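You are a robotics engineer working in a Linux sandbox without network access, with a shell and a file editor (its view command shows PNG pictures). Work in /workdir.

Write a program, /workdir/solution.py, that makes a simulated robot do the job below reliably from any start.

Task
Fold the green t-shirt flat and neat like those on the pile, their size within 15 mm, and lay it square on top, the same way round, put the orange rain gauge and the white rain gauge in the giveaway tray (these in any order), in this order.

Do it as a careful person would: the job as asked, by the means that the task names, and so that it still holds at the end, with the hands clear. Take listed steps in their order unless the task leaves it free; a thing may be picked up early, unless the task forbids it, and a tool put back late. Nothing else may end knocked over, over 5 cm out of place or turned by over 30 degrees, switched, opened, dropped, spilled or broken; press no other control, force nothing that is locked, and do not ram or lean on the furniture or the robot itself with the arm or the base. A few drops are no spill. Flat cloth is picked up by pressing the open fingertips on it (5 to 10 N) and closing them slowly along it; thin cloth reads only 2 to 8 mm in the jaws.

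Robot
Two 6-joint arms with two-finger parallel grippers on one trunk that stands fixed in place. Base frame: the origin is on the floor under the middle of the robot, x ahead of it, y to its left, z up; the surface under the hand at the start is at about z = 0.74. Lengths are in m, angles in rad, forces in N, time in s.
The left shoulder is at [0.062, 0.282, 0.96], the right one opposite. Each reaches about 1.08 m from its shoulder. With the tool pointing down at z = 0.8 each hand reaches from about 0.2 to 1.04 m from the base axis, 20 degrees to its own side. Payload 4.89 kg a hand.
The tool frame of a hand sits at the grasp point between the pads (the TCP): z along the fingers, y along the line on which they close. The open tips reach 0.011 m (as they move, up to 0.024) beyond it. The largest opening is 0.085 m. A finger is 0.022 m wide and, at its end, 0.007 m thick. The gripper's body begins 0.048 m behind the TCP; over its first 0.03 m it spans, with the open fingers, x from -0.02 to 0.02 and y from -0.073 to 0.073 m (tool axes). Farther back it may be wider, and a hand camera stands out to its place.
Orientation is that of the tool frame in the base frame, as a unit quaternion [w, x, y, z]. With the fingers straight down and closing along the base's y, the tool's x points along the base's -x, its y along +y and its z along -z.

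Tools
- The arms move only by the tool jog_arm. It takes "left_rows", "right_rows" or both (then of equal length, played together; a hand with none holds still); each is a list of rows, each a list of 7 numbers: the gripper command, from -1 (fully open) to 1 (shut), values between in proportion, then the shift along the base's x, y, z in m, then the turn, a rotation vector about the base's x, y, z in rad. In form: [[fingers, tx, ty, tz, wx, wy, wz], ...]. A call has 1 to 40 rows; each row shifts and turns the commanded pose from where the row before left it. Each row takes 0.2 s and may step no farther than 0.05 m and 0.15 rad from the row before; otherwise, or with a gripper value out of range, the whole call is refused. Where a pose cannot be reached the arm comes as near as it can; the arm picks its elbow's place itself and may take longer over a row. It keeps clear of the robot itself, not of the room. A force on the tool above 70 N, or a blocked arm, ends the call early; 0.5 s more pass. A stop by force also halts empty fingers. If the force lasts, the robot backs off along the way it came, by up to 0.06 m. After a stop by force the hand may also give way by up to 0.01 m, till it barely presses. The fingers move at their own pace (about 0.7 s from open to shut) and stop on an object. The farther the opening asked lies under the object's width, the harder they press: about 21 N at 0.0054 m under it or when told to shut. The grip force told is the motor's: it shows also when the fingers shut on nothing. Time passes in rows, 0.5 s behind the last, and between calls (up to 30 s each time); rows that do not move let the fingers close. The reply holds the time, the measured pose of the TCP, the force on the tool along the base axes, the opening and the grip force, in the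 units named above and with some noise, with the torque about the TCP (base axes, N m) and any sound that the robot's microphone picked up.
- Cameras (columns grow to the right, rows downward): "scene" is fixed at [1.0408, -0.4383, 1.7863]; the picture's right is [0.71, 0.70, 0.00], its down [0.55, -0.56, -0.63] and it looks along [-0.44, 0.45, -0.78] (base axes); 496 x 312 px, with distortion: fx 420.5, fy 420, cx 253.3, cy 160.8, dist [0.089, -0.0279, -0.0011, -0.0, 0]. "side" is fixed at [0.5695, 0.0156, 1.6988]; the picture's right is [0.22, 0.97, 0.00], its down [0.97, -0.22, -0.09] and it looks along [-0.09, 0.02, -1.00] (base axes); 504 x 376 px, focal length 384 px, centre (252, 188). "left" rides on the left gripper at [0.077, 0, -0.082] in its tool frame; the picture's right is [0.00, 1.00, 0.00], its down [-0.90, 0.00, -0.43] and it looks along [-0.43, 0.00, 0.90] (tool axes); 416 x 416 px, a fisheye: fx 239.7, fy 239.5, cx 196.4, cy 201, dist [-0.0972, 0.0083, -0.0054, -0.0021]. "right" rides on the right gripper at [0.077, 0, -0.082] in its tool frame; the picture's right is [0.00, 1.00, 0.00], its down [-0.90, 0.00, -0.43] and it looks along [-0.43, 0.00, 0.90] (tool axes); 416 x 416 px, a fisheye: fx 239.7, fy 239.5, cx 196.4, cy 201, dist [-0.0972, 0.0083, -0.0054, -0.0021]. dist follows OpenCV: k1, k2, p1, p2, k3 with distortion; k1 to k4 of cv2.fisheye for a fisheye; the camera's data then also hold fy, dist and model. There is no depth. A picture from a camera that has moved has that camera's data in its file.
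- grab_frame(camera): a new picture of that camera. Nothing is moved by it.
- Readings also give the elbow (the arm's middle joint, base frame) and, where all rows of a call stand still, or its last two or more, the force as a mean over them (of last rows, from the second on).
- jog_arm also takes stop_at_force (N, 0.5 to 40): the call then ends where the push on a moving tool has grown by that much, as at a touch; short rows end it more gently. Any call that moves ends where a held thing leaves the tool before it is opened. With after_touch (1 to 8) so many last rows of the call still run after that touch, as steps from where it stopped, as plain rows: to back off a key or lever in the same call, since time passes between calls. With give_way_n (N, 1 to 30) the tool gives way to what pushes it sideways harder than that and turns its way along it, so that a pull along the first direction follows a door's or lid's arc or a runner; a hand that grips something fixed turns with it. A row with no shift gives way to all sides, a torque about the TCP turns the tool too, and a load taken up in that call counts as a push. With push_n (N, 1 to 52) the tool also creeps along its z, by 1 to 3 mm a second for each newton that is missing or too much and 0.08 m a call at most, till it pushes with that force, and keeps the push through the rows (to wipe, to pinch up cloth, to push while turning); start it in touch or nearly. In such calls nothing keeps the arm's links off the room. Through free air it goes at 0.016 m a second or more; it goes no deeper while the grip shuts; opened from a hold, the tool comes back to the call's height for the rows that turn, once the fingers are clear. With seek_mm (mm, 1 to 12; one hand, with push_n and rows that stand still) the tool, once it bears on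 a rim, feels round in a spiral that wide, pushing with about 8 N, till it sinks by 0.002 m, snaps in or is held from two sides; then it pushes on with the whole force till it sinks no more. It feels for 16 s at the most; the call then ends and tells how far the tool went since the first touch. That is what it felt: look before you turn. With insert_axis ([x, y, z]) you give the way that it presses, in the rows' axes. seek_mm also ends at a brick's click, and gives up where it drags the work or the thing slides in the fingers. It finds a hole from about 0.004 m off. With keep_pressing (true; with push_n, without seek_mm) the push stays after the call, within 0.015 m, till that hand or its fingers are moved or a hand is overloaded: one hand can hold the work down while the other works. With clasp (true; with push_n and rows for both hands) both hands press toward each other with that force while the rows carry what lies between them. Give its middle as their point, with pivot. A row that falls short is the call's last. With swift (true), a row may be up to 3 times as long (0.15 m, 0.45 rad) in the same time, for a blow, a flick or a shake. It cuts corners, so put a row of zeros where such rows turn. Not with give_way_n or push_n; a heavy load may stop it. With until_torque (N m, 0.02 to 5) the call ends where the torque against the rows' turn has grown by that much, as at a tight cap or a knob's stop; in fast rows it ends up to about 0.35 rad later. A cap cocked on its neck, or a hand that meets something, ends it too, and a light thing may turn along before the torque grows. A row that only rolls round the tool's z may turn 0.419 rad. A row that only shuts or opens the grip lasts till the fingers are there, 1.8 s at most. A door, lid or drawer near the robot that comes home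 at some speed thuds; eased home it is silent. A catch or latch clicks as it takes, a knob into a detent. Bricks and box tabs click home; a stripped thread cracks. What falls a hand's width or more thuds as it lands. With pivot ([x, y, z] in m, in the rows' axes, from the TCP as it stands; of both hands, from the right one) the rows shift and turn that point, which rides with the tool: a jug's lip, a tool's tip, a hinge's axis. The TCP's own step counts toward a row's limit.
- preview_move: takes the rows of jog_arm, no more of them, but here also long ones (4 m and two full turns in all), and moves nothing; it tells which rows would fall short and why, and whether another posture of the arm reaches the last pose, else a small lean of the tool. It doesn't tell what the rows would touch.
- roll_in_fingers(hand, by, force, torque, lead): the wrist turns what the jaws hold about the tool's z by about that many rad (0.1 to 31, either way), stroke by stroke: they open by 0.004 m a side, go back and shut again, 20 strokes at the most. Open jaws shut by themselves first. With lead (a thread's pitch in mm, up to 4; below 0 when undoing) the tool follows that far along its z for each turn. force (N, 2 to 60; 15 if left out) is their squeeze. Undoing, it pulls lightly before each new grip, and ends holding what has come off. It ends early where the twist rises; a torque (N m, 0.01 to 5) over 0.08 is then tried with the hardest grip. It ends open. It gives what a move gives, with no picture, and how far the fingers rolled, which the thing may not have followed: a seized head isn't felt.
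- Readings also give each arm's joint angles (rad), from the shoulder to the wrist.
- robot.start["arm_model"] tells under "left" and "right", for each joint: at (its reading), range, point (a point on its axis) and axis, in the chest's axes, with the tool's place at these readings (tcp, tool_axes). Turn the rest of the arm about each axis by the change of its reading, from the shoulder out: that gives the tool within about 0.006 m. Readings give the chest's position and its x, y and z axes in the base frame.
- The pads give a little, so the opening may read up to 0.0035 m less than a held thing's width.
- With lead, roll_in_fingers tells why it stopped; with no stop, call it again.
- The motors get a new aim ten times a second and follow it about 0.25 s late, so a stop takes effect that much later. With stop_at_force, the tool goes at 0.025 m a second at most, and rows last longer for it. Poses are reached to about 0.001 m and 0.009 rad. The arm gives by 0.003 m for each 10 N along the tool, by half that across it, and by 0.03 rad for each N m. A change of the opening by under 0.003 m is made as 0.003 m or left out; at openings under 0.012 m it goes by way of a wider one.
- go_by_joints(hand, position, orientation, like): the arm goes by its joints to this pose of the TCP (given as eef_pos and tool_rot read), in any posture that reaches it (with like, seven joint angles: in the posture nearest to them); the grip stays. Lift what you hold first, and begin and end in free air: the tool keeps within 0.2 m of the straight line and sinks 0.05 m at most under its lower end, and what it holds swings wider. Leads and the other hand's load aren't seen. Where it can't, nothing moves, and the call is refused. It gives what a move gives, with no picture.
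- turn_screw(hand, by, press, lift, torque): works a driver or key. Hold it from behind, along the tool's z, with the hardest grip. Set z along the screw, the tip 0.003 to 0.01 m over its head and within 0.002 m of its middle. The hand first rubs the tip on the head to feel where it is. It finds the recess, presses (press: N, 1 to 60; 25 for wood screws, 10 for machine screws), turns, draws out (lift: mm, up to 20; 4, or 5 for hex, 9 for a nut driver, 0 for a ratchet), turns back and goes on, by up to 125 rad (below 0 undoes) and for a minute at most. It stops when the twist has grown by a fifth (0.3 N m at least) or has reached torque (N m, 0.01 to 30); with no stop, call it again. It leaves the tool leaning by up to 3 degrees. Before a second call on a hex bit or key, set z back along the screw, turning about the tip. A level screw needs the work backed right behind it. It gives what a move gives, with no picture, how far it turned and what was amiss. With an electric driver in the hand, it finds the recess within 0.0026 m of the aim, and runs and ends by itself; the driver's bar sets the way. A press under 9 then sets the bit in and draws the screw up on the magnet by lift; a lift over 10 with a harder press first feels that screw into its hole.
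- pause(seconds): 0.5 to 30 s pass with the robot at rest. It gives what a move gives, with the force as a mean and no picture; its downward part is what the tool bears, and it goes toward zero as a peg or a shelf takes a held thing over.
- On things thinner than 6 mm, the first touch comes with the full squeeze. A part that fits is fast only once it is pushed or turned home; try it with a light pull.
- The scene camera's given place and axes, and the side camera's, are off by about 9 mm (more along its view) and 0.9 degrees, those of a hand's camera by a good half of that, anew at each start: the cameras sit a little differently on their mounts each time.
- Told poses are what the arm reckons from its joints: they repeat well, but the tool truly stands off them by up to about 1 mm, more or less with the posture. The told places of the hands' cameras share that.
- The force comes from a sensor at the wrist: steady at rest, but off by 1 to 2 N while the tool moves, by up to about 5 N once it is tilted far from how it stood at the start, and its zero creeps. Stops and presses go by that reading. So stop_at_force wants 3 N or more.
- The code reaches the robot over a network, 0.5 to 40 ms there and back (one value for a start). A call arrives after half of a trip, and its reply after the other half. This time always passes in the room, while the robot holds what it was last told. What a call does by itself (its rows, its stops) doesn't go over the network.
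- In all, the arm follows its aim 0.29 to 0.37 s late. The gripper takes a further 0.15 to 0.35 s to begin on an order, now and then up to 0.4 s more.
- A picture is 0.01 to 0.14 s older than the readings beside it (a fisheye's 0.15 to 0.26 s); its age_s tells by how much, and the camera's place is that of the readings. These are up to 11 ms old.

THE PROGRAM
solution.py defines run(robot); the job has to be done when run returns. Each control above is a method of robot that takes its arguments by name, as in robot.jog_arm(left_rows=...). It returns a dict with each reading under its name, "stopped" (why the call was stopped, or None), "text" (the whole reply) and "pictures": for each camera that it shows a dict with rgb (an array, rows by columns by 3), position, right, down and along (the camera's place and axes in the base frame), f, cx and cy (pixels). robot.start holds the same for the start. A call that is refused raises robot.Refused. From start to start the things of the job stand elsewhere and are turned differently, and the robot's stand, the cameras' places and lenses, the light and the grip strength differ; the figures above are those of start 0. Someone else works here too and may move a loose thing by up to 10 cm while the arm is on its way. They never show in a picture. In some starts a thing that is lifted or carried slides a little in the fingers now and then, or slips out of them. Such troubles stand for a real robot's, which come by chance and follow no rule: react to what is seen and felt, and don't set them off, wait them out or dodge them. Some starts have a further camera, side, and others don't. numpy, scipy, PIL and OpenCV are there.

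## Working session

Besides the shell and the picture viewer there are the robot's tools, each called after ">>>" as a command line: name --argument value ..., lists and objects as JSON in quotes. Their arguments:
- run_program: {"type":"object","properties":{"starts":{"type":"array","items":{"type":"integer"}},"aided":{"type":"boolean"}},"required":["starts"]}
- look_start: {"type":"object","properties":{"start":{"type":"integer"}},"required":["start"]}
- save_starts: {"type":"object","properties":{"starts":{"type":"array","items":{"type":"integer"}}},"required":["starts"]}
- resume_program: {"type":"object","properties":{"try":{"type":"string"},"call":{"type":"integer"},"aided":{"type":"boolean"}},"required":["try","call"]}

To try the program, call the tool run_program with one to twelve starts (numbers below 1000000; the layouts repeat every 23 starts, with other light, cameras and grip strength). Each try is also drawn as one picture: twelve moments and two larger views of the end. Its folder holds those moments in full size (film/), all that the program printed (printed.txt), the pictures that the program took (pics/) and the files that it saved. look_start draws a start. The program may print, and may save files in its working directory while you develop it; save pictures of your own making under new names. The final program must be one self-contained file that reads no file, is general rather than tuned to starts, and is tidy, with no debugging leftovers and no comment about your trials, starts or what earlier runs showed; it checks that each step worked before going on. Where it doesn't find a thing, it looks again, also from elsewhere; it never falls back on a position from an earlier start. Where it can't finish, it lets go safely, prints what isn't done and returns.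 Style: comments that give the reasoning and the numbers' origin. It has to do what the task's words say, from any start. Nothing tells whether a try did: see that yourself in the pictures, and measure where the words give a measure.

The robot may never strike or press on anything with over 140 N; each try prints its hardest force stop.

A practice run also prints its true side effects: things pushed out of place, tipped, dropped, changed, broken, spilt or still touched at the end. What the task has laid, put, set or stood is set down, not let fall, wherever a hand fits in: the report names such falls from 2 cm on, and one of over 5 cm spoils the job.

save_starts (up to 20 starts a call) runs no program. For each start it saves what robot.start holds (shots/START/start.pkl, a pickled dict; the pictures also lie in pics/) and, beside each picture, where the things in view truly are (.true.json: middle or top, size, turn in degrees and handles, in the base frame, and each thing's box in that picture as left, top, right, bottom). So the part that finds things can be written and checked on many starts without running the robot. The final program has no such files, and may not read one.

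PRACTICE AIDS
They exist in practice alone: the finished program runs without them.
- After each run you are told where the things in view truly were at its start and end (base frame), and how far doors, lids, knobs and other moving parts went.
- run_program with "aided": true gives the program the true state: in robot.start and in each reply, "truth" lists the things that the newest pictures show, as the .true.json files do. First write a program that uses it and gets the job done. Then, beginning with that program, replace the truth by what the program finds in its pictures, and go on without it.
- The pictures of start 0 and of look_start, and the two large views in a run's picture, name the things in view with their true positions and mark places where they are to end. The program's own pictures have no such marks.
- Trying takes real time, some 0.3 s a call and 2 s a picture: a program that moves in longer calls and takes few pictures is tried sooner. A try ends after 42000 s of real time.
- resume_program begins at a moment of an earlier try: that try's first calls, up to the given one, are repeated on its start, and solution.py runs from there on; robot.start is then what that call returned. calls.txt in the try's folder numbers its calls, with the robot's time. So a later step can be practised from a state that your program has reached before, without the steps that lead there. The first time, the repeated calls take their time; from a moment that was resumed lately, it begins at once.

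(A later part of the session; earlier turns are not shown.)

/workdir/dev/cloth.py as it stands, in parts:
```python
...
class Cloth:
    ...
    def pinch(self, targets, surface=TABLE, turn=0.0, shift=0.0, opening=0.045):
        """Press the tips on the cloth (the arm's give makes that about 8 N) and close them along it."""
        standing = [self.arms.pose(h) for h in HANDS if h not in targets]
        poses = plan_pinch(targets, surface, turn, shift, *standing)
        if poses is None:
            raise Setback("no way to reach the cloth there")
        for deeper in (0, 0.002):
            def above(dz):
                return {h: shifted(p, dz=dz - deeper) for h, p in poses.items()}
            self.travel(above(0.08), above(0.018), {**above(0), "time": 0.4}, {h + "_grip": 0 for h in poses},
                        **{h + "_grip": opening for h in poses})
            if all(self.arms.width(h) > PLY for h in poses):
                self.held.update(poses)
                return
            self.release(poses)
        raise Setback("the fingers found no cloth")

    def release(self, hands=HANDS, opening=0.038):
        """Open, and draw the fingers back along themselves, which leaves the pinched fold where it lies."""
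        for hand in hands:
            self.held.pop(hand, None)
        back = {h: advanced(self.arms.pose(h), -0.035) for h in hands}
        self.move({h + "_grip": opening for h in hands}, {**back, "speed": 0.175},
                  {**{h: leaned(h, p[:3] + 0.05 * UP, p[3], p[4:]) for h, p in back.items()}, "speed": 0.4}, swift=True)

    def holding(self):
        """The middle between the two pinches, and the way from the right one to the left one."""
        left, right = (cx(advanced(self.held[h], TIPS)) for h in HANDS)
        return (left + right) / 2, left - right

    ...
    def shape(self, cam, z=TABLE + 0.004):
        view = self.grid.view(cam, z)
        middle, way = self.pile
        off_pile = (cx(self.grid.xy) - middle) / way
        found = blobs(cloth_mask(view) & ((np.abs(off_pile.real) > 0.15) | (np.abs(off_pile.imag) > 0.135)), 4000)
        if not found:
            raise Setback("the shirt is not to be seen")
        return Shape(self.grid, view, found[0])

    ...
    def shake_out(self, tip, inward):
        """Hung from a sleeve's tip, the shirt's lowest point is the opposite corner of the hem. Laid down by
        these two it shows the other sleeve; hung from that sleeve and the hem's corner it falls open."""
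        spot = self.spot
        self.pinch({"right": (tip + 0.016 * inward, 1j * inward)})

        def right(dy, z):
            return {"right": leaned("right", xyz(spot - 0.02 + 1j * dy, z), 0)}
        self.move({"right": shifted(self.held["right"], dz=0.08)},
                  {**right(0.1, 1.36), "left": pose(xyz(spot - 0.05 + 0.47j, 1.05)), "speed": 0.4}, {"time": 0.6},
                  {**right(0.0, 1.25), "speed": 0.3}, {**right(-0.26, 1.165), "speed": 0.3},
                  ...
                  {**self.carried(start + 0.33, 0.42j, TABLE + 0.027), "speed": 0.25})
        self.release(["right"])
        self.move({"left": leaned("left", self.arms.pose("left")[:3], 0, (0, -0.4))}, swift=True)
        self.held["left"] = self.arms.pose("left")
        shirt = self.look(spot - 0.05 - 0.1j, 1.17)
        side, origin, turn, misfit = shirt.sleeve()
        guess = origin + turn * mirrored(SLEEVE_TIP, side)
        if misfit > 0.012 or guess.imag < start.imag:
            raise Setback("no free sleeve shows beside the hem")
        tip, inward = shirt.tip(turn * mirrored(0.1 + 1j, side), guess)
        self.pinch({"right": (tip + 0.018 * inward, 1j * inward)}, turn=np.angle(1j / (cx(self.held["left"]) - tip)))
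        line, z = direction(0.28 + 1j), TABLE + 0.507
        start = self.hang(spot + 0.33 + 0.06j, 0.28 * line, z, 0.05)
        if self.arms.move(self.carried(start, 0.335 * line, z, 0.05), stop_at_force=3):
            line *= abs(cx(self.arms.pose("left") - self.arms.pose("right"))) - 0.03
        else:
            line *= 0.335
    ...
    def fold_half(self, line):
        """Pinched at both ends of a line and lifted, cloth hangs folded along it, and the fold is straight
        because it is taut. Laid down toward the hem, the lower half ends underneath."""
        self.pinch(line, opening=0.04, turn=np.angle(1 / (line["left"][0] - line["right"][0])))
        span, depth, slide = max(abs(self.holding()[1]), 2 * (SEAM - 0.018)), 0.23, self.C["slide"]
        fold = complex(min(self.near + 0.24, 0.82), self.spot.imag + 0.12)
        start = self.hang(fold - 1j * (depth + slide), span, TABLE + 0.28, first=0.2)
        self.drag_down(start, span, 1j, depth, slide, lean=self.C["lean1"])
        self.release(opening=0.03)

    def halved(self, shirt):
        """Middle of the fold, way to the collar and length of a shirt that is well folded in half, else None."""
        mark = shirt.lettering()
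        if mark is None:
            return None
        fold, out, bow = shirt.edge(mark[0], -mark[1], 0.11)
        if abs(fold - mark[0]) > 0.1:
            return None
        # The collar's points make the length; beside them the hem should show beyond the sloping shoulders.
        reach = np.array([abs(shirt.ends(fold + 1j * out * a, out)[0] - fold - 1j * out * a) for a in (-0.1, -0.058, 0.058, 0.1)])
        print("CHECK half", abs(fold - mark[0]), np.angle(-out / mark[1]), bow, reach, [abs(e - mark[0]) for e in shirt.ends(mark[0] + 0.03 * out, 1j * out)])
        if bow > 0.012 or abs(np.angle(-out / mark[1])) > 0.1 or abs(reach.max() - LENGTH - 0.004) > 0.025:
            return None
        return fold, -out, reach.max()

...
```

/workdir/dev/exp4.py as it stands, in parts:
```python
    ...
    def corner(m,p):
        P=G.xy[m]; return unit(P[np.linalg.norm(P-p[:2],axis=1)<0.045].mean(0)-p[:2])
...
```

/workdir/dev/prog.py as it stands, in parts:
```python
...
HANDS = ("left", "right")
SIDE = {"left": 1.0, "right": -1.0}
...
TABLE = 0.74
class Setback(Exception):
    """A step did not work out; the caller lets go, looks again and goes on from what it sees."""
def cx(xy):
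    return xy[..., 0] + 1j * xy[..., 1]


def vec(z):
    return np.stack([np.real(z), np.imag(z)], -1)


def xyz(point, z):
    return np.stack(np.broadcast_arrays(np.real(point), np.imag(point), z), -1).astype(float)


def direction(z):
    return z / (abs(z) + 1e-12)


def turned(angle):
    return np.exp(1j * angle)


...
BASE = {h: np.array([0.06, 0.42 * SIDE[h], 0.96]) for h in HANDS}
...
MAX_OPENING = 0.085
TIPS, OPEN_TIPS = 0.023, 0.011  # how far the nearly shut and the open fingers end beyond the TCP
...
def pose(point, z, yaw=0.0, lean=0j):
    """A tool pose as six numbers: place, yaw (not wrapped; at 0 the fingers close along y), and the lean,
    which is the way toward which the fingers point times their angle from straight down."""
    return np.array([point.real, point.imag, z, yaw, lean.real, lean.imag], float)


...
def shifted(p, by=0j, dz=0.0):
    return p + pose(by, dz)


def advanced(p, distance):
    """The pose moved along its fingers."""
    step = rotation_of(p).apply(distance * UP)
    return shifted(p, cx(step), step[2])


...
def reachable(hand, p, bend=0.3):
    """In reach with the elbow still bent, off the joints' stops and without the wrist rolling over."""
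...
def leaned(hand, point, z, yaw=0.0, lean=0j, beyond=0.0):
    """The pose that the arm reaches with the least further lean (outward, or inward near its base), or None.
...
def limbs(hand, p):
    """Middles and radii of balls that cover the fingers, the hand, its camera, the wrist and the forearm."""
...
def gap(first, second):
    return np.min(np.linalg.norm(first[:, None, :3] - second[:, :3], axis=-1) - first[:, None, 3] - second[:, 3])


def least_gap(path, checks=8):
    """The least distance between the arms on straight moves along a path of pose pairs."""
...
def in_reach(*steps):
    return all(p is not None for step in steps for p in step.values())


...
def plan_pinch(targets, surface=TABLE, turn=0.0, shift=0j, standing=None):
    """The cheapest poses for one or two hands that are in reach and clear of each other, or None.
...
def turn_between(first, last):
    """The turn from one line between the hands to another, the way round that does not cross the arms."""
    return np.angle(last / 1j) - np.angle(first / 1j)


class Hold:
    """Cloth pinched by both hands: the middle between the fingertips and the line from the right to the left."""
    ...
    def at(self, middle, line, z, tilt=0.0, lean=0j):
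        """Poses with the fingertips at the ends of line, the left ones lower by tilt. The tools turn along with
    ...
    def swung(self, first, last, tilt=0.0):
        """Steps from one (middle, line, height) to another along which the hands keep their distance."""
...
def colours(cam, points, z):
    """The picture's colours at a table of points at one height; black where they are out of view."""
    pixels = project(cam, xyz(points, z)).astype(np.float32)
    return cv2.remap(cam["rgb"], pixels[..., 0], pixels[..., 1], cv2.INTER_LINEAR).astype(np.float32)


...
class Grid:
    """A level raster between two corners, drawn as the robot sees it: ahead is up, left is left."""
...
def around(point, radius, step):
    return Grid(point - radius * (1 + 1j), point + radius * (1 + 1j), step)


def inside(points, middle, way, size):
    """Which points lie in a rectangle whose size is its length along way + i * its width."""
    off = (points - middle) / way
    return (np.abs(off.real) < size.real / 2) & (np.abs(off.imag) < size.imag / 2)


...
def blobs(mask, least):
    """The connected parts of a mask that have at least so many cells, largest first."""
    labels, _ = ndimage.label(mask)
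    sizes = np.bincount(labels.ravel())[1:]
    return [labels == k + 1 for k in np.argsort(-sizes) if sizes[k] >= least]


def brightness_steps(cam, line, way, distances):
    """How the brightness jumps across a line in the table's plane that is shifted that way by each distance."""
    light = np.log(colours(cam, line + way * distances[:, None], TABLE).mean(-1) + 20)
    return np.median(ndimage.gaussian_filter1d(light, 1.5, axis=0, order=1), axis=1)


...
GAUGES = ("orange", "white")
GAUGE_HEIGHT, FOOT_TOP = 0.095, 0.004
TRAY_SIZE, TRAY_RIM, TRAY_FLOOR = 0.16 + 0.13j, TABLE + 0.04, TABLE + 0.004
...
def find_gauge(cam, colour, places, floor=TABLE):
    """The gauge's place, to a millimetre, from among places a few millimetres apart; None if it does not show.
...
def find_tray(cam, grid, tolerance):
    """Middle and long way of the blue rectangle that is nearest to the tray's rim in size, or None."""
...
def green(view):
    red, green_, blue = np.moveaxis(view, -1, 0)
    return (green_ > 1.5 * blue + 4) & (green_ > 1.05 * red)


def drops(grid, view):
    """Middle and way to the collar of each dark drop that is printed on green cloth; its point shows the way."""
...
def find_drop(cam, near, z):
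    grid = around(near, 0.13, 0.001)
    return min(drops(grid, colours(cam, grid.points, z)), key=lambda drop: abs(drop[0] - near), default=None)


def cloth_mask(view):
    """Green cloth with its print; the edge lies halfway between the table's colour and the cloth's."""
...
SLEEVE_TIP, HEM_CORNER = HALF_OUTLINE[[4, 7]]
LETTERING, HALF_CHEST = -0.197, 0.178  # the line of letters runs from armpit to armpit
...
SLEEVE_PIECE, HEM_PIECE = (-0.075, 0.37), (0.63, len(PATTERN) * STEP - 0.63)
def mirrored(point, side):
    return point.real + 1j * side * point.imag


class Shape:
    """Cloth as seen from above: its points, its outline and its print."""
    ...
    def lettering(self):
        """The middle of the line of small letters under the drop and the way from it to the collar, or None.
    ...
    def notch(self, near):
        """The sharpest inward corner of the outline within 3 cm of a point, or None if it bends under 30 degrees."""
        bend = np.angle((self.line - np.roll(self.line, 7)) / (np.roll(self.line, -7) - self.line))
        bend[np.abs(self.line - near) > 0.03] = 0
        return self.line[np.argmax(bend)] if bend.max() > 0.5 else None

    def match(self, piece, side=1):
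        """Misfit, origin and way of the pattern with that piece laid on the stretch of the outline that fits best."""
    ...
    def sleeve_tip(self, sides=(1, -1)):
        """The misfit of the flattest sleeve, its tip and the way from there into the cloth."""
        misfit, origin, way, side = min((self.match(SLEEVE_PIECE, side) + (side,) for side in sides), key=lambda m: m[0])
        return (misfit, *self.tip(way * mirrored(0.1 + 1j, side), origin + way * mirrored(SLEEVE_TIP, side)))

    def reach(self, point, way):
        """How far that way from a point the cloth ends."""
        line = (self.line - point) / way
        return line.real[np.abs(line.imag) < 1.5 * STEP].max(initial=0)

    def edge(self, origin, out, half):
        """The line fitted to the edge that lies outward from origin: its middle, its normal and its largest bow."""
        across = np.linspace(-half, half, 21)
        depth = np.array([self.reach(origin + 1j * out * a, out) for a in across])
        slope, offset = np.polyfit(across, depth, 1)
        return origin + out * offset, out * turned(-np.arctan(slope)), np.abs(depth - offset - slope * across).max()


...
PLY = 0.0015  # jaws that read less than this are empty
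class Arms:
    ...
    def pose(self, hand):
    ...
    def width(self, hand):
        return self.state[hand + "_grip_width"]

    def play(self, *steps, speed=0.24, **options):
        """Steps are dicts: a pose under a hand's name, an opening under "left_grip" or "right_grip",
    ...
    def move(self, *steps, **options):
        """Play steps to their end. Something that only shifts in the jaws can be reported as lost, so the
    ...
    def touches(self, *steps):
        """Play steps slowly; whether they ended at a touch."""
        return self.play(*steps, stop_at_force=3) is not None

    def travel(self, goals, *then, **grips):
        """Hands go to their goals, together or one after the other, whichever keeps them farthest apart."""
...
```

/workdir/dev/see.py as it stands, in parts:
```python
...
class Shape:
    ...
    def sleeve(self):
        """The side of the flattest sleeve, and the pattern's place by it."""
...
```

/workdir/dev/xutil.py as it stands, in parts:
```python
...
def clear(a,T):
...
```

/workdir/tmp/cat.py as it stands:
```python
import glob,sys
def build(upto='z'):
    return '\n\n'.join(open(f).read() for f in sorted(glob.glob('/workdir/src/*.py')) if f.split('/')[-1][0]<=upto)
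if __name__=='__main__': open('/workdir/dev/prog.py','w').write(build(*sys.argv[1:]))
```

```bash
cd /workdir && cat > src/d_things.py <<'E'
# ---------------------------------------------------------------------------------------------------------
# The table

class Table:
    """The table's near edge and left end, and the part of it on which the shirt is worked."""

    def __init__(self, arms):
        self.arms = arms
        cams = self.overview(0.48, 1.25)
        # The table is brighter than the floor. The robot's own beam makes such an edge too, but nearer.
        xs = np.arange(0.14, 0.8, 0.003)
        jumps = sum(brightness_steps(cam, 1j * np.linspace(-0.5, 0.3, 81), 1, xs) for cam in cams)
        self.near = xs[(jumps == ndimage.maximum_filter1d(jumps, 9)) & (jumps > 0.5 * jumps.max())].max()
        self.cams = self.overview(self.near + 0.33, 1.2)
        ys, line = np.arange(0.3, 1.0, 0.003), self.near + np.linspace(0.03, 0.5, 48)
        jumps_left = sum(np.abs(brightness_steps(cam, line, 1j, ys)) for cam in (cams[0], self.cams[0]))
        self.left = ys[np.argmax(jumps_left)]
        if min(jumps.max(), jumps_left.max()) < 0.03:
            raise Setback("the table's edges are not to be seen")
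        self.far = self.near + 0.55  # boxes stand behind this
        self.corner = complex(self.near, self.left)

    def overview(self, x, z):
        self.arms.travel({h: leaned(h, complex(x, y), z) for h, y in zip(HANDS, (0.25, -0.45))}, STILL)
        return [self.arms.picture(h) for h in HANDS]

    def grid(self, right, left, step):
        return Grid(complex(self.near - 0.05, right), complex(self.far, left), step)

    def lookouts(self, hand, last):
        """Places to look from: where the thing was last seen, then others across that hand's side of the table."""
        ys = self.left - np.array([0.35, 0.6, 0.1]) if hand == "left" else (-0.55, -0.3, -0.8, -0.05)
        return [last] * (last is not None) + [complex(self.near + dx, y) for y in ys for dx in (0.2, 0.38)]

    def rest(self, hand):
        """Where a hand waits, out of the other one's way and view."""
        y = max(self.left - 0.15, 0.42) if hand == "left" else -0.45
        return pose(complex(np.clip(self.near + 0.2, 0.5, 0.75), y), 1.04)


# ---------------------------------------------------------------------------------------------------------
# The gauges and the tray: the left hand's work

GAUGE_GRIP = TABLE + 0.08
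SLOT = 0.037  # two feet stand this far from the tray's middle, clear of its walls and of each other


class Giveaways:
    def __init__(self, arms, table, cloth):
        self.arms, self.table, self.cloth = arms, table, cloth
        self.area = table.grid(table.left - 0.8, table.left + 0.03, 0.004)
        self.places = {colour: find_gauge(table.cams[0], colour, self.area.points) for colour in GAUGES}
        self.tray, self.home = find_tray(table.cams[0], self.area, 0.05), None

    def locate_gauge(self, colour):
        for lookout in self.table.lookouts("left", self.places[colour]):
            # From a little in front of the gauge its foot shows under the mouth.
            place = find_gauge(self.arms.view("left", lookout - 0.05, 1.0), colour, self.area.points)
            if place:
                self.places[colour] = place
                return place
        raise Setback(f"the {colour} gauge is not to be seen standing")

    def locate_tray(self):
        for lookout in self.table.lookouts("left", self.tray and self.tray[0]):
            for _ in range(2):
                # Only from right above is the tray's outline that of its rim.
                tray = find_tray(self.arms.view("left", lookout + 0.06, 1.02), around(lookout, 0.3, 0.002), 0.05)
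                if tray is None:
                    break
                if abs(tray[0] - lookout) < 0.04:
                    self.tray = tray
                    return tray
                lookout = tray[0]
        raise Setback("the tray is not to be seen")

    def calibrate(self):
        for colour in GAUGES * 2:
            def find(cam, near):
                return find_gauge(cam, colour, around(near, 0.03, 0.003).points)
            if self.arms.calibrate("left", self.locate_gauge(colour), TABLE + FOOT_TOP, find):
                return
        raise Setback("the left camera could not be aligned")

    def obstacles(self, moved):
        """Points on everything but the thing that is moved; a gauge counts wide enough to keep the fingers off it."""
        points = [self.cloth] + [place + 0.035 * turned(np.arange(0, 6.2, 0.4))
                                 for colour, place in self.places.items() if colour != moved and place]
        if moved != "tray":
            points.append(self.area.points[inside(self.area.points, *self.tray, TRAY_SIZE)])
        return cKDTree(vec(np.concatenate(points)))

    def route(self, start, goals, obstacles, clearance):
        """The best way along the table to one of the goals, with one bend: (bend, goal)."""
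        bends = self.area.points[::8, ::8].ravel()
        bends = bends[(bends.real > self.table.near + 0.05) & (bends.real < self.table.far - clearance)
                      & (bends.imag < self.table.left - 0.05) & (np.abs(bends - cx(BASE["left"])) < 0.92)]
        shares, best = np.linspace(0, 1, 25)[:, None], []
        for goal in goals:
            via = np.append(bends, (start + goal) / 2)
            points = np.vstack([start + shares * (via - start), via + shares * (goal - via)])
            crowding = np.maximum(clearance - obstacles.query(vec(points))[0], 0)
            costs = np.abs(via - start) + np.abs(goal - via) + 100 * crowding.max(0) + 10 * crowding.sum(0)
            best.append((costs.min(), via[np.argmin(costs)], goal))
        return min(best, key=lambda route: route[0])[1:]

    def hand_room(self, p, moved):
        """The room between the hand in that pose and the gauges that stay."""
        tubes = [[*xyz(place, GAUGE_GRIP), 0.022] for colour, place in self.places.items() if colour != moved and place]
        return gap(limbs("left", p), np.array(tubes)) if tubes else 1.0

    def gauge_grip(self, colour, path, long_way):
        """Yaws at each point of a path, and the lean, with which the hand can carry a gauge along it. The lean is
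        about the closing line and stays the same, so the pads lie along the tube and the gauge stays upright.
        In the tray the fingers close across it, since the other gauge is beside them along it."""
        options = []
        for first in np.arange(-1.6, 1.7, 0.4):
            for last in [first, 0] if long_way is None else [np.angle(long_way), np.angle(-long_way)]:
                yaws = np.linspace(first, last, len(path))
                for lean in (0, 0.15, 0.3, 0.45):
                    poses = [pose(point, GAUGE_GRIP, yaw, lean * turned(yaw)) for point, yaw in zip(path, yaws)]
                    if all(reachable("left", shifted(p, dz=dz)) for p in poses for dz in (0, 0.07)):
                        across = min(abs(place - path[0] - side * 0.04j * turned(first)) for side in (1, -1)
                                     for other, place in {**self.places, None: 9}.items() if other != colour and place)
                        options.append((abs(first) + abs(last) + 5 * lean + 100 * max(0.065 - across, 0), poses))
                        break
        if not options:
            raise Setback(f"the {colour} gauge is out of reach")
        return min(options, key=lambda option: option[0])[1]

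    def carry_gauge(self, colour, goals, slot=None):
        """Carry a gauge just above the table, where a slip does no harm, to one of the goals; from there it is
        lifted over the tray's wall if it has a slot to go to. Returns where it was set down."""
        arms, place = self.arms, self.locate_gauge(colour)
        for _ in range(4):
            path = [place, *self.route(place, goals, self.obstacles(colour), 0.036)] + [slot] * (slot is not None)
            poses = self.gauge_grip(colour, path, slot and self.tray[1])
            over = shifted(poses[0], dz=0.07)
            arms.travel({"left": leaned("left", place, 0.96, over[3], cx(over[4:]))}, {"left": over}, STILL, left_grip=0.075)
            # A last look from close by, in case the gauge was moved meanwhile.
            seen = find_gauge(arms.picture("left"), colour, around(place, 0.15, 0.004).points) or self.locate_gauge(colour)
            place, moved = seen, abs(seen - place) > 0.005
            self.places[colour] = place
            if not moved:
                break
        if moved or arms.touches({"left": shifted(poses[0], place - path[0])}):
            raise Setback(f"the fingers did not get round the {colour} gauge")
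        arms.move({"left_grip": 0})
        if not 0.03 < arms.width("left") < 0.05:
            raise Setback(f"the fingers missed the {colour} gauge")
        arms.holding.add("left")
        steps = [shifted(p, dz=0.008) for p in poses[:3]]
        if slot:
            steps += [shifted(p, dz=TRAY_RIM - TABLE + 0.008) for p in poses[2:]] + [shifted(poses[3], dz=0.02)]
        self.places[colour] = None
        arms.move(*[{"left": p} for p in steps], speed=0.2)
        arms.touches({"left": shifted(poses[-1], dz=-0.002)})
        self.let_go()
        self.places[colour] = path[-1]
        return path[-1]

    def let_go(self):
        """Set down what is still held, open, and go up."""
        arms = self.arms
        if "left" in arms.holding and arms.width("left") > 0.03 and arms.pose("left")[2] > GAUGE_GRIP + 0.005:
            arms.touches({"left": shifted(arms.pose("left"), dz=GAUGE_GRIP - 0.002 - arms.pose("left")[2])})
        arms.holding.clear()
        arms.play({"left_grip": min(arms.width("left") + 0.033, MAX_OPENING)})
        arms.play({"left": arms.raised("left", max(0.95 - arms.pose("left")[2], 0))})

    def until(self, done, step, failure):
        """Repeat a step until a look shows that it is done."""
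        for _ in range(5):
            try:
                step()
                if done():
                    return
            except Setback as setback:
                print("Once more:", setback)
                self.let_go()
        raise Setback(failure)

    def slide_tray(self, goal, goal_way):
        """Pinch a wall and slide the tray."""
        arms, (middle, way) = self.arms, self.locate_tray()
        turn = np.angle((goal_way / way) ** 2) / 2
        path = [middle, *self.route(middle, [goal], self.obstacles("tray"), 0.1)]
        options = []
        for wall in (TRAY_SIZE.real / 2 - 0.002) * np.array([1, -1, 0.81j, -0.81j]):
            for yaw in (np.angle(1j * wall * way), np.angle(-1j * wall * way)):
                poses = [pose(point + wall * way * turned(k * turn), TRAY_RIM - 0.002, yaw + k * turn)
                         for point, k in zip(path, (0, 1, 1))]
                if all(reachable("left", shifted(p, dz=dz)) for p in poses for dz in (0, 0.08)):
                    # Pulled by its leading wall, the tray follows without twisting in the fingers.
                    room = min(self.hand_room(p, "tray") for p in poses)
                    options.append((0.2 * abs(yaw) - direction(wall * way / (goal - middle)).real
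                                    + 100 * max(0.025 - room, 0), poses))
        if not options:
            raise Setback("the tray is out of reach")
        poses = min(options, key=lambda option: option[0])[1]
        arms.travel({"left": leaned("left", cx(poses[0]), 0.95, poses[0][3])}, {"left": shifted(poses[0], dz=0.04)},
                    left_grip=0.035)
        if arms.touches({"left": poses[0]}):
            raise Setback("the fingers did not get round the tray's wall")
        arms.holding.add("left")
        arms.move({"left_grip": 0}, *[{"left": shifted(p, dz=0.001)} for p in poses[1:]], {"left": poses[2]}, speed=0.2)
        self.let_go()

    def tray_at(self, goal, goal_way):
        middle, way = self.tray = goal, goal_way
        middle, way = self.locate_tray()
        return abs(middle - goal) < 0.015 and abs(np.angle((way / goal_way) ** 2)) < 0.3

    def set_aside(self):
        """Gauges and tray go to the table's left end, the tray in the near corner."""
        self.calibrate()
        self.locate_tray()
        spots = self.table.corner - 0.045j + np.array([0.23, 0.305, 0.38])
        for colour in sorted(GAUGES, key=lambda colour: -self.locate_gauge(colour).imag):
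            def free():
                return [s for s in spots if self.obstacles(colour).query(vec(s))[0] > 0.03][:1]
            self.until(lambda: np.abs(self.locate_gauge(colour) - spots).min() < 0.02,
                       lambda: self.carry_gauge(colour, free()), f"the {colour} gauge could not be set aside")
        self.home = self.locate_tray()
        goal = self.table.corner + 0.085 - 0.065j, 1j ** round(np.angle(self.home[1]) / (np.pi / 2))
        self.until(lambda: self.tray_at(*goal), lambda: self.slide_tray(*goal), "the tray could not be set aside")
        self.cloth = np.array([9j])

    def restore_tray(self):
        if self.home:
            for colour in GAUGES:
                self.locate_gauge(colour)
            self.until(lambda: self.tray_at(*self.home), lambda: self.slide_tray(*self.home),
                       "the tray is not back in its place")

    def in_tray(self, colour):
        return inside(self.locate_gauge(colour), *self.tray, TRAY_SIZE - 0.03 - 0.03j)

    def put_in_tray(self, colour):
        middle, way = self.locate_tray()
        other = self.places[GAUGES[colour == GAUGES[0]]]
        # The first gauge takes the far slot, so that the second need not pass it.
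        end = max((way, -way), key=lambda end: abs(middle + SLOT * end - other))
        slot = middle + SLOT * end
        gates = [slot + 0.103j * way, slot - 0.103j * way, middle + 0.118 * end]
        self.carry_gauge(colour, [gate for gate in gates if gate.real > self.table.near + 0.03], slot)

    def fill_tray(self):
        for colour in GAUGES:
            self.until(lambda: self.in_tray(colour), lambda: self.in_tray(colour) or self.put_in_tray(colour),
                       f"the {colour} gauge is not in the tray")
E
cat > src/e_pile.py <<'E'
# ---------------------------------------------------------------------------------------------------------
# The pile: the right hand's work

PILE_SIZE, PILE_TOP = 0.244 + 0.215j, TABLE + 0.062
# The drop on the pile's top shirt: its place and way in the pile's own axes, and its height.
PILE_MARK = -0.027 + 0.005j, turned(0.023), PILE_TOP - 0.007


class Pile:
    def __init__(self, arms, table):
        self.arms, self.table, self.mark = arms, table, PILE_MARK
        self.search(table.cams[1])

        def find(cam, near):
            return (find_drop(cam, near, self.mark[2]) or [None])[0]
        if not any(arms.calibrate("right", self.locate(), self.mark[2], find) for _ in range(3)):
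            raise Setback("the right camera could not be aligned")
        self.locate()
        self.home = None

    def search(self, cam):
        """The pile is the green rectangle of its size round a drop."""
        grid = self.table.grid(-1.1, 0.1, 0.002)
        for lookout in self.table.lookouts("right", None):
            view = colours(cam, grid.points, self.mark[2])
            cloth = ndimage.binary_fill_holes(green(view))
            for drop in sorted(drops(grid, view), key=lambda drop: drop[0].imag):
                self.place_by(drop)
                if cloth[inside(grid.points, self.middle, self.way, 0.9 * PILE_SIZE)].mean() > 0.85:
                    return
            cam = self.arms.view("right", lookout, 1.2)
        raise Setback("the pile is not to be seen")

    def place_by(self, drop):
        self.way = drop[1] / self.mark[1]
        self.middle = drop[0] - self.way * self.mark[0]

    def picture(self):
        return self.arms.view("right", self.middle + 0.04, 1.06)

    def locate(self):
        """Find the pile from right above; returns the place of its drop."""
        for _ in range(3):
            cam, guess = self.picture(), self.middle + self.way * self.mark[0]
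            drop = find_drop(cam, guess, self.mark[2])
            self.place_by(drop) if drop else self.search(cam)
            if drop and abs(drop[0] - guess) < 0.04:
                return drop[0]
        raise Setback("the pile is not to be seen")

    def hides(self, cam, points):
        """Which points of the table lie behind the pile in a picture."""
        eye, height = cx(cam["position"]), cam["position"][2] - TABLE
        return np.any([inside(points + (eye - points) * rise / height, self.middle, self.way, PILE_SIZE + 0.04 + 0.04j)
                       for rise in (0, 0.03, 0.06)], 0)

    def slide(self, goal, goal_way):
        """Two open fingers, pressed on top, draw and turn the pile; it keeps its shape."""
        arms = self.arms
        self.locate()
        self.home = self.home or (self.middle, self.way)
        turn = goal_way / self.way
        press = pose(self.middle - 0.03, PILE_TOP + 0.004)
        arms.move({"right": arms.raised("right", -0.1)}, {"right": shifted(press, dz=0.015)}, {"right": press, "speed": 0.04})
        arms.play({"right": pose(goal - 0.03 * turn, press[2], np.angle(turn))}, speed=0.1, push_n=14)
        arms.move({"right": arms.raised("right", 0.1)})
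        self.middle, self.way = goal, goal_way
        self.locate()

    def push_home(self):
        """With the shirt on top the pile is pushed from the side, low down, by two open fingers along an arc."""
        if self.home is None:
            return
        arms, (home, home_way) = self.arms, self.home
        # The lowest shirt lies a little askew, so the pile settles turned against the fingers' line by this much.
        askew, slack = 0.1, {}
        for _ in range(7):
            self.locate()
            error, twist = (home - self.middle) / self.way, np.angle(home_way / self.way)
            if abs(error) < 0.012 and abs(twist) < 0.08:
                break
            face = max((1, -1, 1j, -1j), key=lambda face: (error / face).real)
            length = abs(error) if abs(np.angle(error / face)) < 0.6 else (error / face).real
            # A long push stops short, so that a second one can correct it.
            length -= 0.05 * (length > 0.15)
            turn = np.clip(twist, -length / 0.4, length / 0.4)
            drift = np.clip(np.angle(error / face) - turn / 2, -0.2, 0.2)
            count = int(np.ceil(length / 0.03))
            normals = self.way * face * turned(turn * np.arange(count + 1) / count)
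            path = self.middle + np.r_[0, np.cumsum(normals[1:] + normals[:-1]) / 2 * turned(drift) * length / count]
            half = (PILE_SIZE.imag if face.imag else PILE_SIZE.real) / 2 + slack.get(face, 0.005)
            poses = [advanced(pose(point - half * n, TABLE + 0.012, np.angle(n) + askew, 0.4 * n * turned(askew)), -OPEN_TIPS)
                     for point, n in zip(path, normals)]
            before, after = shifted(poses[0], -0.035 * normals[0]), shifted(poses[-1], -0.03 * normals[-1])
            arms.travel({"right": leaned("right", cx(before), 0.95, before[3], cx(before[4:]))}, {"right": before})
            arms.play({"right": poses[0], "speed": 0.08}, *[{"right": p} for p in poses[1:]], speed=0.15)
            arms.play({"right": after}, {"right": leaned("right", cx(after), 0.95, after[3], cx(after[4:]))})
            self.middle, self.way = path[-1], normals[-1] / face
            self.locate()
            slack[face] = np.clip(slack.get(face, 0.005) + ((self.middle - path[-1]) / normals[-1]).real, -0.015, 0.02)
        if abs(home - self.middle) > 0.03 or abs(np.angle(home_way / self.way)) > 0.3:
            raise Setback("the pile is not back in its place")
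        self.home = None
E
cat > src/f_shirt.py <<'E'
# ---------------------------------------------------------------------------------------------------------
# The shirt

FOLD = -0.235  # the fold across the middle comes out about 5 mm below the pinches, at half the shirt's length
SIDE_FOLD = 0.104  # half the pile's width, less the fold's own roundness


def laying_steps(hold, half, pile, pile_way):
    """The carry to the pile and the Z that is laid on it. Hung from its left fold line, the halved shirt is drawn
    across the pile to the right, which lays down the right sleeve and side; going back lays the body over them,
    and the left sleeve and side trail beneath the hands. Moves are taut, so the hands' path sets both edges."""
    fold, way, length = half
    # A little stretch keeps the held line from sagging.
    span = hold.line + 0.008 * direction(hold.line)
    line, left = span * pile_way / way, 1j * pile_way
    middle = pile + pile_way * (((hold.middle - fold) / way).real - length / 2)

    def over(across, height, tilt=0.0, lean=0.0):
        # While the cloth hangs free its folded end is held lower, or that edge would curl up.
        return hold.at(middle + across * left - tilt * height * pile_way, line * np.cos(tilt) * turned(tilt),
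                       PILE_TOP + height, abs(line) * np.sin(tilt), -lean * left)
    lifted = hold.middle - 0.2j * way, span, PILE_TOP + 0.39
    carry = [hold.at(hold.middle - 0.03j * way, span, TABLE + 0.08), hold.at(*lifted, 0.03),
             *hold.swung(lifted, (middle + 0.2 * left - 0.05 * pile_way, line, lifted[2]), 0.04), over(0.2, 0.32, 0.2)]
    lay = [over(0.08, 0.26, 0.2), over(0, 0.2, 0.1), over(-0.06, 0.17), over(-0.2, 0.17), over(-0.1, 0.15),
           over(0.044, 0.05, lean=0.55), over(0.094, 0.022, lean=0.55)]
    return carry, lay


class Shirt:
    def __init__(self, arms, table, pile):
        self.arms, self.table, self.pile = arms, table, pile
        # The middle of the work: within both arms' reach, between the pile and the things set aside.
        self.spot = complex(min(table.near + 0.25, 0.84), np.clip(0, pile.middle.imag + 0.47, table.left - 0.48))
        self.grid = Grid(complex(table.near - 0.08, self.spot.imag - 0.6), complex(table.near + 0.68, self.spot.imag + 0.48),
                         0.0015)
        self.seen = None

    # Looking

    def shape(self, cam):
        view = colours(cam, self.grid.points, TABLE + 0.004)
        found = blobs(cloth_mask(view) & ~self.pile.hides(cam, self.grid.points), 0.01 / self.grid.step ** 2)
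        if not found:
            raise Setback("the shirt is not to be seen")
        return Shape(self.grid, view, found[0])

    def look(self, point=None):
        """The shirt in the right hand's picture; if it is not well inside that, it is looked at from over it."""
        places = self.table.lookouts("right", self.spot - 0.02 if point is None else point)
        for _ in range(len(places)):
            point = places.pop(0)
            cam = self.arms.view("right", point, 1.13, left=self.table.rest("left"))
            try:
                self.seen = self.shape(cam)
            except Setback:
                continue
            if abs(self.seen.middle - point) < 0.16 or leaned("right", self.seen.middle, 1.13) is None:
                return self.seen
            places.insert(0, self.seen.middle)
        raise Setback("the shirt is not to be seen")

    # Holding

    def pinch(self, poses, opening=0.045):
        """Press the tips on the cloth (the arm's give makes that about 8 N) and close them along it."""
        if poses is None:
            raise Setback("there is no way to reach the cloth there")
        for deeper in (0, 0.002):
            def above(dz):
                return {h: shifted(p, dz=dz - deeper) for h, p in poses.items()}
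            self.arms.travel(above(0.08), above(0.018), {**above(0), "time": 0.4}, {h + "_grip": 0 for h in poses},
                             **{h + "_grip": opening for h in poses})
            if all(self.arms.width(h) > PLY for h in poses):
                self.arms.holding.update(poses)
                return poses
            self.release(poses)
        raise Setback("the fingers found no cloth")

    def tip_pinch(self, hand, tip, inward, surface=TABLE, turn=0.0):
        return plan_pinch({hand: (tip + 0.017 * inward, 1j * inward)}, surface, turn,
                          standing=self.arms.pose(HANDS[hand == "left"]))

    def release(self, hands=HANDS, opening=0.038):
        """Open, and draw the fingers back along themselves, which leaves the pinched fold where it lies."""
        self.arms.holding.difference_update(hands)
        back = {h: advanced(self.arms.pose(h), -0.035) for h in hands}
        up = {h: leaned(h, cx(p), p[2] + 0.05, p[3], cx(p[4:])) for h, p in back.items()}
        self.arms.move({h + "_grip": opening for h in hands}, {**back, "speed": 0.175}, {**up, "speed": 0.4}, swift=True)

    def put_down(self):
        """After a setback the free hands stand aside, and cloth that is still held is trailed down on the table.
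        Its lowest point, which is a free corner, then lies to the left."""
        arms = self.arms
        holders = [h for h in HANDS if h in arms.holding and arms.width(h) > PLY][-1:]
        arms.holding.clear()
        for hand in HANDS:
            if hand not in holders:
                arms.play({hand + "_grip": 0.05}, {hand: shifted(arms.pose(hand), -0.02, 0.06)})
                arms.play({hand: self.table.rest(hand)}, speed=0.5, swift=True)
        for hand in holders:
            end = complex(self.spot.real - 0.04, max(self.spot.imag - 0.15, self.pile.middle.imag + 0.2))
            start = complex(end.real, min(end.imag + 0.3, self.table.left - 0.25))
            arms.play({hand: shifted(arms.pose(hand), -0.03, 0.08)}, {hand: leaned(hand, start, 1.3)}, STILL,
                      {hand: leaned(hand, end, TABLE + 0.04)}, speed=0.3, swift=True)
            self.release([hand])

    def hang(self, hold, middle, line, z, way, tilt=0.0, first=0.1):
        """Lift the cloth to hang there, or as little farther that way as the arms need to reach; returns where."""
        for _ in range(15):
            if in_reach(hold.at(middle - 0.015 * way, line, z, tilt)):
                break
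            middle += 0.015 * way
        raised = (hold.middle + 0.2 * (middle - hold.middle), hold.line * turned(0.1 * turn_between(hold.line, line)),
                  TABLE + first)
        self.arms.move(hold.at(*raised), *hold.swung(raised, (middle, line, z), tilt), {"time": 0.2}, speed=0.3, swift=True)
        return middle

    def drag_down(self, hold, start, goal, line, depth, tilt=0.0, lean=0.0):
        """Lower hanging cloth at 45 degrees or flatter, so that it lies down taut behind the hands. Fingers that
        lean back lay the pinched fold down flat."""
        way = direction(goal - start)
        self.arms.move(hold.at(start, line, TABLE + min(depth, abs(goal - start) - 0.02), tilt),
                       hold.at(goal - 0.07 * way, line, TABLE + 0.052, lean=-lean * way),
                       {**hold.at(goal, line, TABLE + 0.012, lean=-lean * way), "speed": 0.12})

    # Spreading

    def free_tip(self, shirt, attempt):
        """The tip to hang the shirt from. The sleeve to the left of the print is best: the shirt then lands face up."""
        mark = shirt.lettering()
        sleeves = shirt.sleeve_tip([1 if shirt.shows_print else -1]), shirt.sleeve_tip()
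        outer = shirt.line[shirt.line.imag > shirt.middle.imag] - shirt.middle
        tips = ([shirt.tip(1j * mark[1])] if mark else []) + [sleeve[1:] for sleeve in sleeves if sleeve[0] < 0.006]
        tips += [shirt.tip(direction(outer[np.argmax(np.abs(outer))])), shirt.tip(1), shirt.tip(-1j), shirt.tip(-1)]
        tips = [tip for tip in tips if tip[0].real > self.table.near + 0.01]
        return tips[attempt % len(tips)]

    def shake_out(self, tip, inward):
        """Hung from a sleeve's tip, the shirt's lowest point is the opposite corner of the hem. Laid down by
        these two it shows the other sleeve; hung from that sleeve and the hem's corner it falls open."""
        arms, spot = self.arms, self.spot
        if self.tip_pinch("right", tip, inward) is None or abs(tip - cx(BASE["right"])) > 0.97:
            arms.travel({"right": self.table.rest("right")})
            self.pinch(self.tip_pinch("left", tip, inward))
            self.put_down()
            tip, inward = self.look().tip(-1j)
        self.pinch(self.tip_pinch("right", tip, inward))

        def right(y, z):
            return {"right": leaned("right", spot - 0.02 + 1j * y, z)}
        arms.move({"right": arms.raised("right", 0.08)}, {**right(0.1, 1.36), "speed": 0.4}, {"time": 0.6},
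                  right(0, 1.25), right(-0.26, 1.165), {**right(-0.4, 0.98), "left": leaned("left", spot + 0.03 + 0.08j, 1.1)},
                  STILL, speed=0.3, swift=True)
        tip, inward = self.shape(arms.picture("left")).tip(1j)
        if tip.imag < spot.imag - 0.14:
            raise Setback("the shirt hung short, so it was not held by a free tip")
        self.pinch(self.tip_pinch("left", tip, inward))
        hold = Hold({h: pose(cx(arms.pose(h)), TABLE) for h in HANDS})
        start = self.hang(hold, spot - 0.15 - 0.05j, 0.42j, 1.117, -1)
        arms.move(STILL, hold.at(start, 0.42j, 1.057), {**hold.at(start + 0.33, 0.42j, TABLE + 0.027), "speed": 0.25})
        self.release(["right"])
        # The left hand keeps its corner and leans out of the view.
        p = arms.pose("left")
        arms.move({"left": leaned("left", cx(p), p[2], 0, -0.4j)}, swift=True)
        misfit, tip, inward = self.shape(arms.view("right", spot - 0.05 - 0.1j, 1.17)).sleeve_tip()
        if misfit > 0.012 or tip.imag < start.imag:
            raise Setback("no free sleeve shows beside the hem")
        p = arms.pose("left")
        hold = Hold({"left": p, **self.pinch(self.tip_pinch("right", tip, inward, turn=turn_between(cx(p) - tip, 1j)))})
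        # The line from the sleeve's tip to the hem's corner slants by 0.28 against the side seam.
        line, z = direction(0.28 + 1j), TABLE + 0.507
        start = self.hang(hold, spot + 0.33 + 0.06j, 0.28 * line, z, -1, 0.05)
        if arms.touches(hold.at(start, 0.335 * line, z, 0.05)):
            line *= abs(cx(arms.pose("left") - arms.pose("right"))) - 0.03
        else:
            line *= 0.335
        self.drag_down(hold, start, complex(max(start.real - 0.53, self.table.near - 0.01), start.imag), line, 0.497, 0.05)
        self.release()

    def hem_pinch(self, shirt):
        """Poses at both corners of a hem that lies straight, and the way from it to the collar; else None."""
        misfit, origin, way = shirt.match(HEM_PIECE)
        if misfit > 0.0105:
            return None
        corners = [shirt.tip(way * (1j * side - 1), origin + way * mirrored(HEM_CORNER, side))[0]
                   + way * (0.022 - 0.02j * side) for side in (1, -1)]
        corners.sort(key=lambda corner: -(corner * turned(-1)).real)
        for left, right in (corners, corners[::-1]):
            poses = plan_pinch({"left": (left, way), "right": (right, way)}, turn=turn_between(left - right, 1))
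            if poses and min(left.real, right.real) > self.table.near + 0.01:
                return poses, way
        return None

    def lay_by_hem(self, poses, way, face_up):
        """Hung from its hem the shirt sheds every fold. It is then drawn away from its front, which so comes up."""
        hold = Hold(self.pinch(poses))
        front = (way if face_up else -way) / hold.line
        drag, span = -1j * np.sign(front.imag), min(abs(hold.line) + 0.005, 0.32)
        goal = complex(min(self.table.near + 0.24, 0.83), self.spot.imag + 0.03) + 0.235 * drag
        start = self.hang(hold, goal - 0.5 * drag, span, TABLE + 0.5, drag)
        self.drag_down(hold, start, goal, span, 0.455)
        self.release()

    # Folding

    def middle_pinch(self, shirt):
        """Poses for the fold across the middle; None unless the shirt lies face up at its full width there.
        Each pinch is measured from the lettering and, where that shows, from the armpit on its side."""
        mark = shirt.lettering()
        if mark is None:
            return None
        middle, way = mark
        targets = {}
        for hand in HANDS:
            out = SIDE[hand] * 1j * way
            armpit = shirt.notch(middle + HALF_CHEST * out)
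            off = 0 if armpit is None else ((armpit - middle) / way).real
            point = middle + way * (FOLD - LETTERING + off / 2)
            half = shirt.reach(point, out)
            if abs(off) > 0.02 or abs(half - HALF_CHEST + 0.004) > 0.022 or shirt.reach(point, -way) < 0.1:
                return None
            targets[hand] = point + out * (half - 0.02), way
        # On a far table the pinches move inward to stay on the table and within reach.
        for inset in (0, 0.015, 0.03):
            moved = {h: (point - SIDE[h] * 1j * way * inset, way) for h, (point, _) in targets.items()}
            poses = plan_pinch(moved, turn=turn_between(1j * way, 1))
            if poses and min(point.real for point, _ in moved.values()) > self.table.near + 0.012:
                return poses
        return None

    def fold_half(self, poses):
        """Pinched at both ends of a line and lifted, cloth hangs folded along it, and the fold is straight
        because it is taut. Drawn toward the hem's side, the lower half ends underneath; a slide of 0.12 beyond
        the hanging length pulls it flat."""
        hold = Hold(self.pinch(poses, 0.04))
        span, near = abs(hold.line), self.table.near
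        # On a far table the fold lies farther left, to leave room for the pile.
        fold = complex(min(near + 0.24, 0.83), self.spot.imag + 0.12 + 0.5 * max(near - 0.45, 0))
        start = self.hang(hold, fold - 0.35j, span, TABLE + 0.28, 1j, first=0.2)
        self.drag_down(hold, start, fold, span, 0.23, lean=0.5)
        self.release(opening=0.03)

    def halved(self, shirt):
        """Middle of the fold, way to the collar and length of a shirt that is well folded in half, else None."""
        mark = shirt.lettering()
        if mark is None:
            return None
        fold, out, bow = shirt.edge(mark[0], -mark[1], 0.11)
        # The collar's points make the length, or the hem where it shows beyond the sloping shoulders.
        length = max(shirt.reach(fold + 1j * out * across, -out) for across in (-0.1, -0.058, 0.058, 0.1))
        if abs(fold - mark[0]) > 0.06 or bow > 0.01 or abs(np.angle(-out / mark[1])) > 0.07:
            return None
        return (fold, -out, length) if abs(length - PILE_SIZE.real) < 0.013 else None

    def halve(self):
        """Look, do the step that fits what is seen, and look again, till the shirt lies folded in half."""
        since_shake, stuck = [], 0
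        for _ in range(14):
            before = self.seen
            shirt = self.look(before and before.middle + 0.02)
            if self.halved(shirt):
                return
            # A step that has left the shirt as it was is not tried in the same way again.
            same = before is not None and abs(shirt.middle - before.middle) < 0.01 and abs(shirt.area - before.area) < 0.002
            stuck = (stuck + 1) * same
            try:
                middle = since_shake.count("half") < 2 and self.middle_pinch(shirt)
                hem = not middle and since_shake.count("hem") < 2 and self.hem_pinch(shirt)
                if middle:
                    since_shake.append("half")
                    self.fold_half(middle)
                elif hem:
                    since_shake.append("hem")
                    self.lay_by_hem(*hem, shirt.shows_print)
                else:
                    since_shake.clear()
                    self.shake_out(*self.free_tip(shirt, stuck))
            except Setback as setback:
                print("Once more:", setback)
                self.put_down()
        raise Setback("the shirt would not fold in half")

    def side_pinch(self, half):
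        """Poses on the left fold line of the halved shirt, near the fold and on the shoulder."""
        fold, way, length = half
        points = [fold + way * (along + 1j * SIDE_FOLD) for along in (0.014, length - 0.043)]
        poses = plan_pinch({h: (point, 1j * way) for h, point in zip(HANDS, points)}, TABLE + 2 * PLY,
                           np.angle(1 / way), -0.35j)
        if poses is None:
            raise Setback("the halved shirt is out of reach")
        return poses

    def can_lay(self, poses, half, middle, way):
        steps = sum(laying_steps(Hold(poses), half, middle, way), [])
        return in_reach(*steps) and least_gap(steps, 2) > 0.02

    def fetch_pile(self, poses, half):
        """Slide the pile the shortest way to where both hands reach all over it, turning it along an arc by
        which it can be pushed back."""
        home, home_way = self.pile.home or (self.pile.middle, self.pile.way)
        goals = []
        for x in self.table.near + np.arange(0.14, 0.42, 0.02):
            for y in np.arange(home.imag, self.seen.line.imag.min() - 0.145, 0.02):
                chord = complex(x, y) - home
                turn = np.clip(2 * np.angle(chord / (1j * home_way)), -abs(chord) / 0.6, abs(chord) / 0.6)
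                for less in (0, 0.2, 0.4):
                    way = turned(np.clip(np.angle(home_way) + turn - less, -0.45, 0.45))
                    # The left hand has to get to the right of the pile's near end.
                    if x > 0.45 and abs(complex(x, y) - way * (0.11 + 0.2j) - cx(BASE["left"])) < 1.09:
                        goals.append((abs(chord) + 0.7 * abs(chord.real) + 0.4 * less, complex(x, y), way))
        for _, goal, way in sorted(goals, key=lambda goal: goal[0]):
            # The pile stays about a centimetre behind the fingers.
            if all(self.can_lay(poses, half, goal - short, way) for short in (0.02j, 0)):
                self.pile.slide(goal, way)
                return
        raise Setback("there is no place at which both hands reach the pile")

    def lay_on_pile(self):
        for _ in range(4):
            half = self.halved(self.seen)
            if half is None:
                raise Setback("the halved shirt was disturbed")
            poses = self.side_pinch(half)
            if self.can_lay(poses, half, self.pile.middle, self.pile.way):
                break
            self.fetch_pile(poses, half)
            self.look(self.seen.middle + 0.02)
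        else:
            raise Setback("the pile does not come within reach")
        carry, lay = laying_steps(Hold(self.pinch(poses, 0.04)), half, self.pile.middle, self.pile.way)
        self.arms.move(*carry, STILL, speed=0.3, swift=True)
        self.arms.move(*lay[:-1], {**lay[-1], "speed": 0.09}, speed=0.2)
        self.release(opening=0.03)

    def flaw(self):
        """What is amiss with the shirt on the pile, or None; the pile is from now on known by the shirt's drop."""
        pile, z = self.pile, PILE_TOP + 0.02
        self.arms.travel({"left": self.table.rest("left")})
        grid = around(pile.middle, 0.24, 0.001)
        view = colours(pile.picture(), grid.points, z)
        stack = Shape(grid, view, blobs(cloth_mask(view), 1)[0])
        drop = min(drops(grid, view), key=lambda drop: abs(drop[0] - pile.middle), default=None)
        if drop is None:
            return "its print is covered"
        pile.mark = (drop[0] - pile.middle) / pile.way, drop[1] / pile.way, z
        mark = stack.lettering()
        if mark is None:
            return "it is creased"
        if abs(np.angle(mark[1] / pile.way)) > 0.12 or abs(pile.mark[0] + 0.023) > 0.02:
            return "it does not lie square"
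        if not inside(stack.line, pile.middle, pile.way, PILE_SIZE + 0.03 + 0.03j).all():
            return "it sticks out"
        return None

    def take_off_pile(self):
        """Whatever of the shirt is on the pile goes back on the table."""
        pile = self.pile
        try:
            try:
                poses = self.tip_pinch("right", *self.shape(pile.picture()).tip(1j))
            except Setback:
                poses = None
            self.pinch(poses or self.tip_pinch("right", pile.middle + 0.03j * pile.way, pile.way, PILE_TOP + 3 * PLY))
        except Setback as setback:
            print("Once more:", setback)
        self.put_down()
        pile.mark = PILE_MARK

    def fold_onto_pile(self):
        """Returns what is still amiss after the last attempt, or None."""
        for attempts_left in (2, 1, 0):
            self.halve()
            try:
                self.lay_on_pile()
                flaw = self.flaw()
            except Setback as setback:
                flaw = str(setback)
                self.put_down()
            if flaw is None or not attempts_left and self.pile.mark is not PILE_MARK:
                return flaw
            print("Once more:", flaw)
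            self.take_off_pile()
            self.pile.push_home()
        raise Setback("the shirt is not folded on the pile")
E
cat > src/g_run.py <<'E'
# ---------------------------------------------------------------------------------------------------------

def run(robot):
    arms, undone = Arms(robot), []

    def attempt(step):
        try:
            step()
            return True
        except (Setback, robot.Refused) as setback:
            undone.append(str(setback))
            return False

    try:
        table = Table(arms)
        pile = Pile(arms, table)
        shirt = Shirt(arms, table, pile)
        heap = shirt.look(pile.middle + 0.35j)
        arms.travel({"right": table.rest("right")})
        giveaways = Giveaways(arms, table, heap.line)
    except (Setback, robot.Refused) as setback:
        print("Nothing is done:", setback)
        return

    def fold():
        flaw = shirt.fold_onto_pile()
        if flaw:
            undone.append("the shirt is on the pile, but " + flaw)

    folded = attempt(giveaways.set_aside) and attempt(fold)
    if arms.holding:
        attempt(shirt.put_down)
    attempt(pile.push_home)
    attempt(lambda: arms.travel({"right": table.rest("right")}))
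    attempt(giveaways.restore_tray)
    if folded:
        attempt(giveaways.fill_tray)
    else:
        undone.append("the shirt is not on the pile, so the gauges were not put in the tray")
    attempt(lambda: arms.travel({h: table.rest(h) for h in HANDS}))
    print("Not done: " + "; ".join(undone) if undone else "The shirt is on the pile and both gauges are in the tray.")
E
python tmp/cat.py; python -c "
import sys; sys.path.insert(0,'dev'); import prog"; wc -l dev/prog.py
```

```text
1421 dev/prog.py
```

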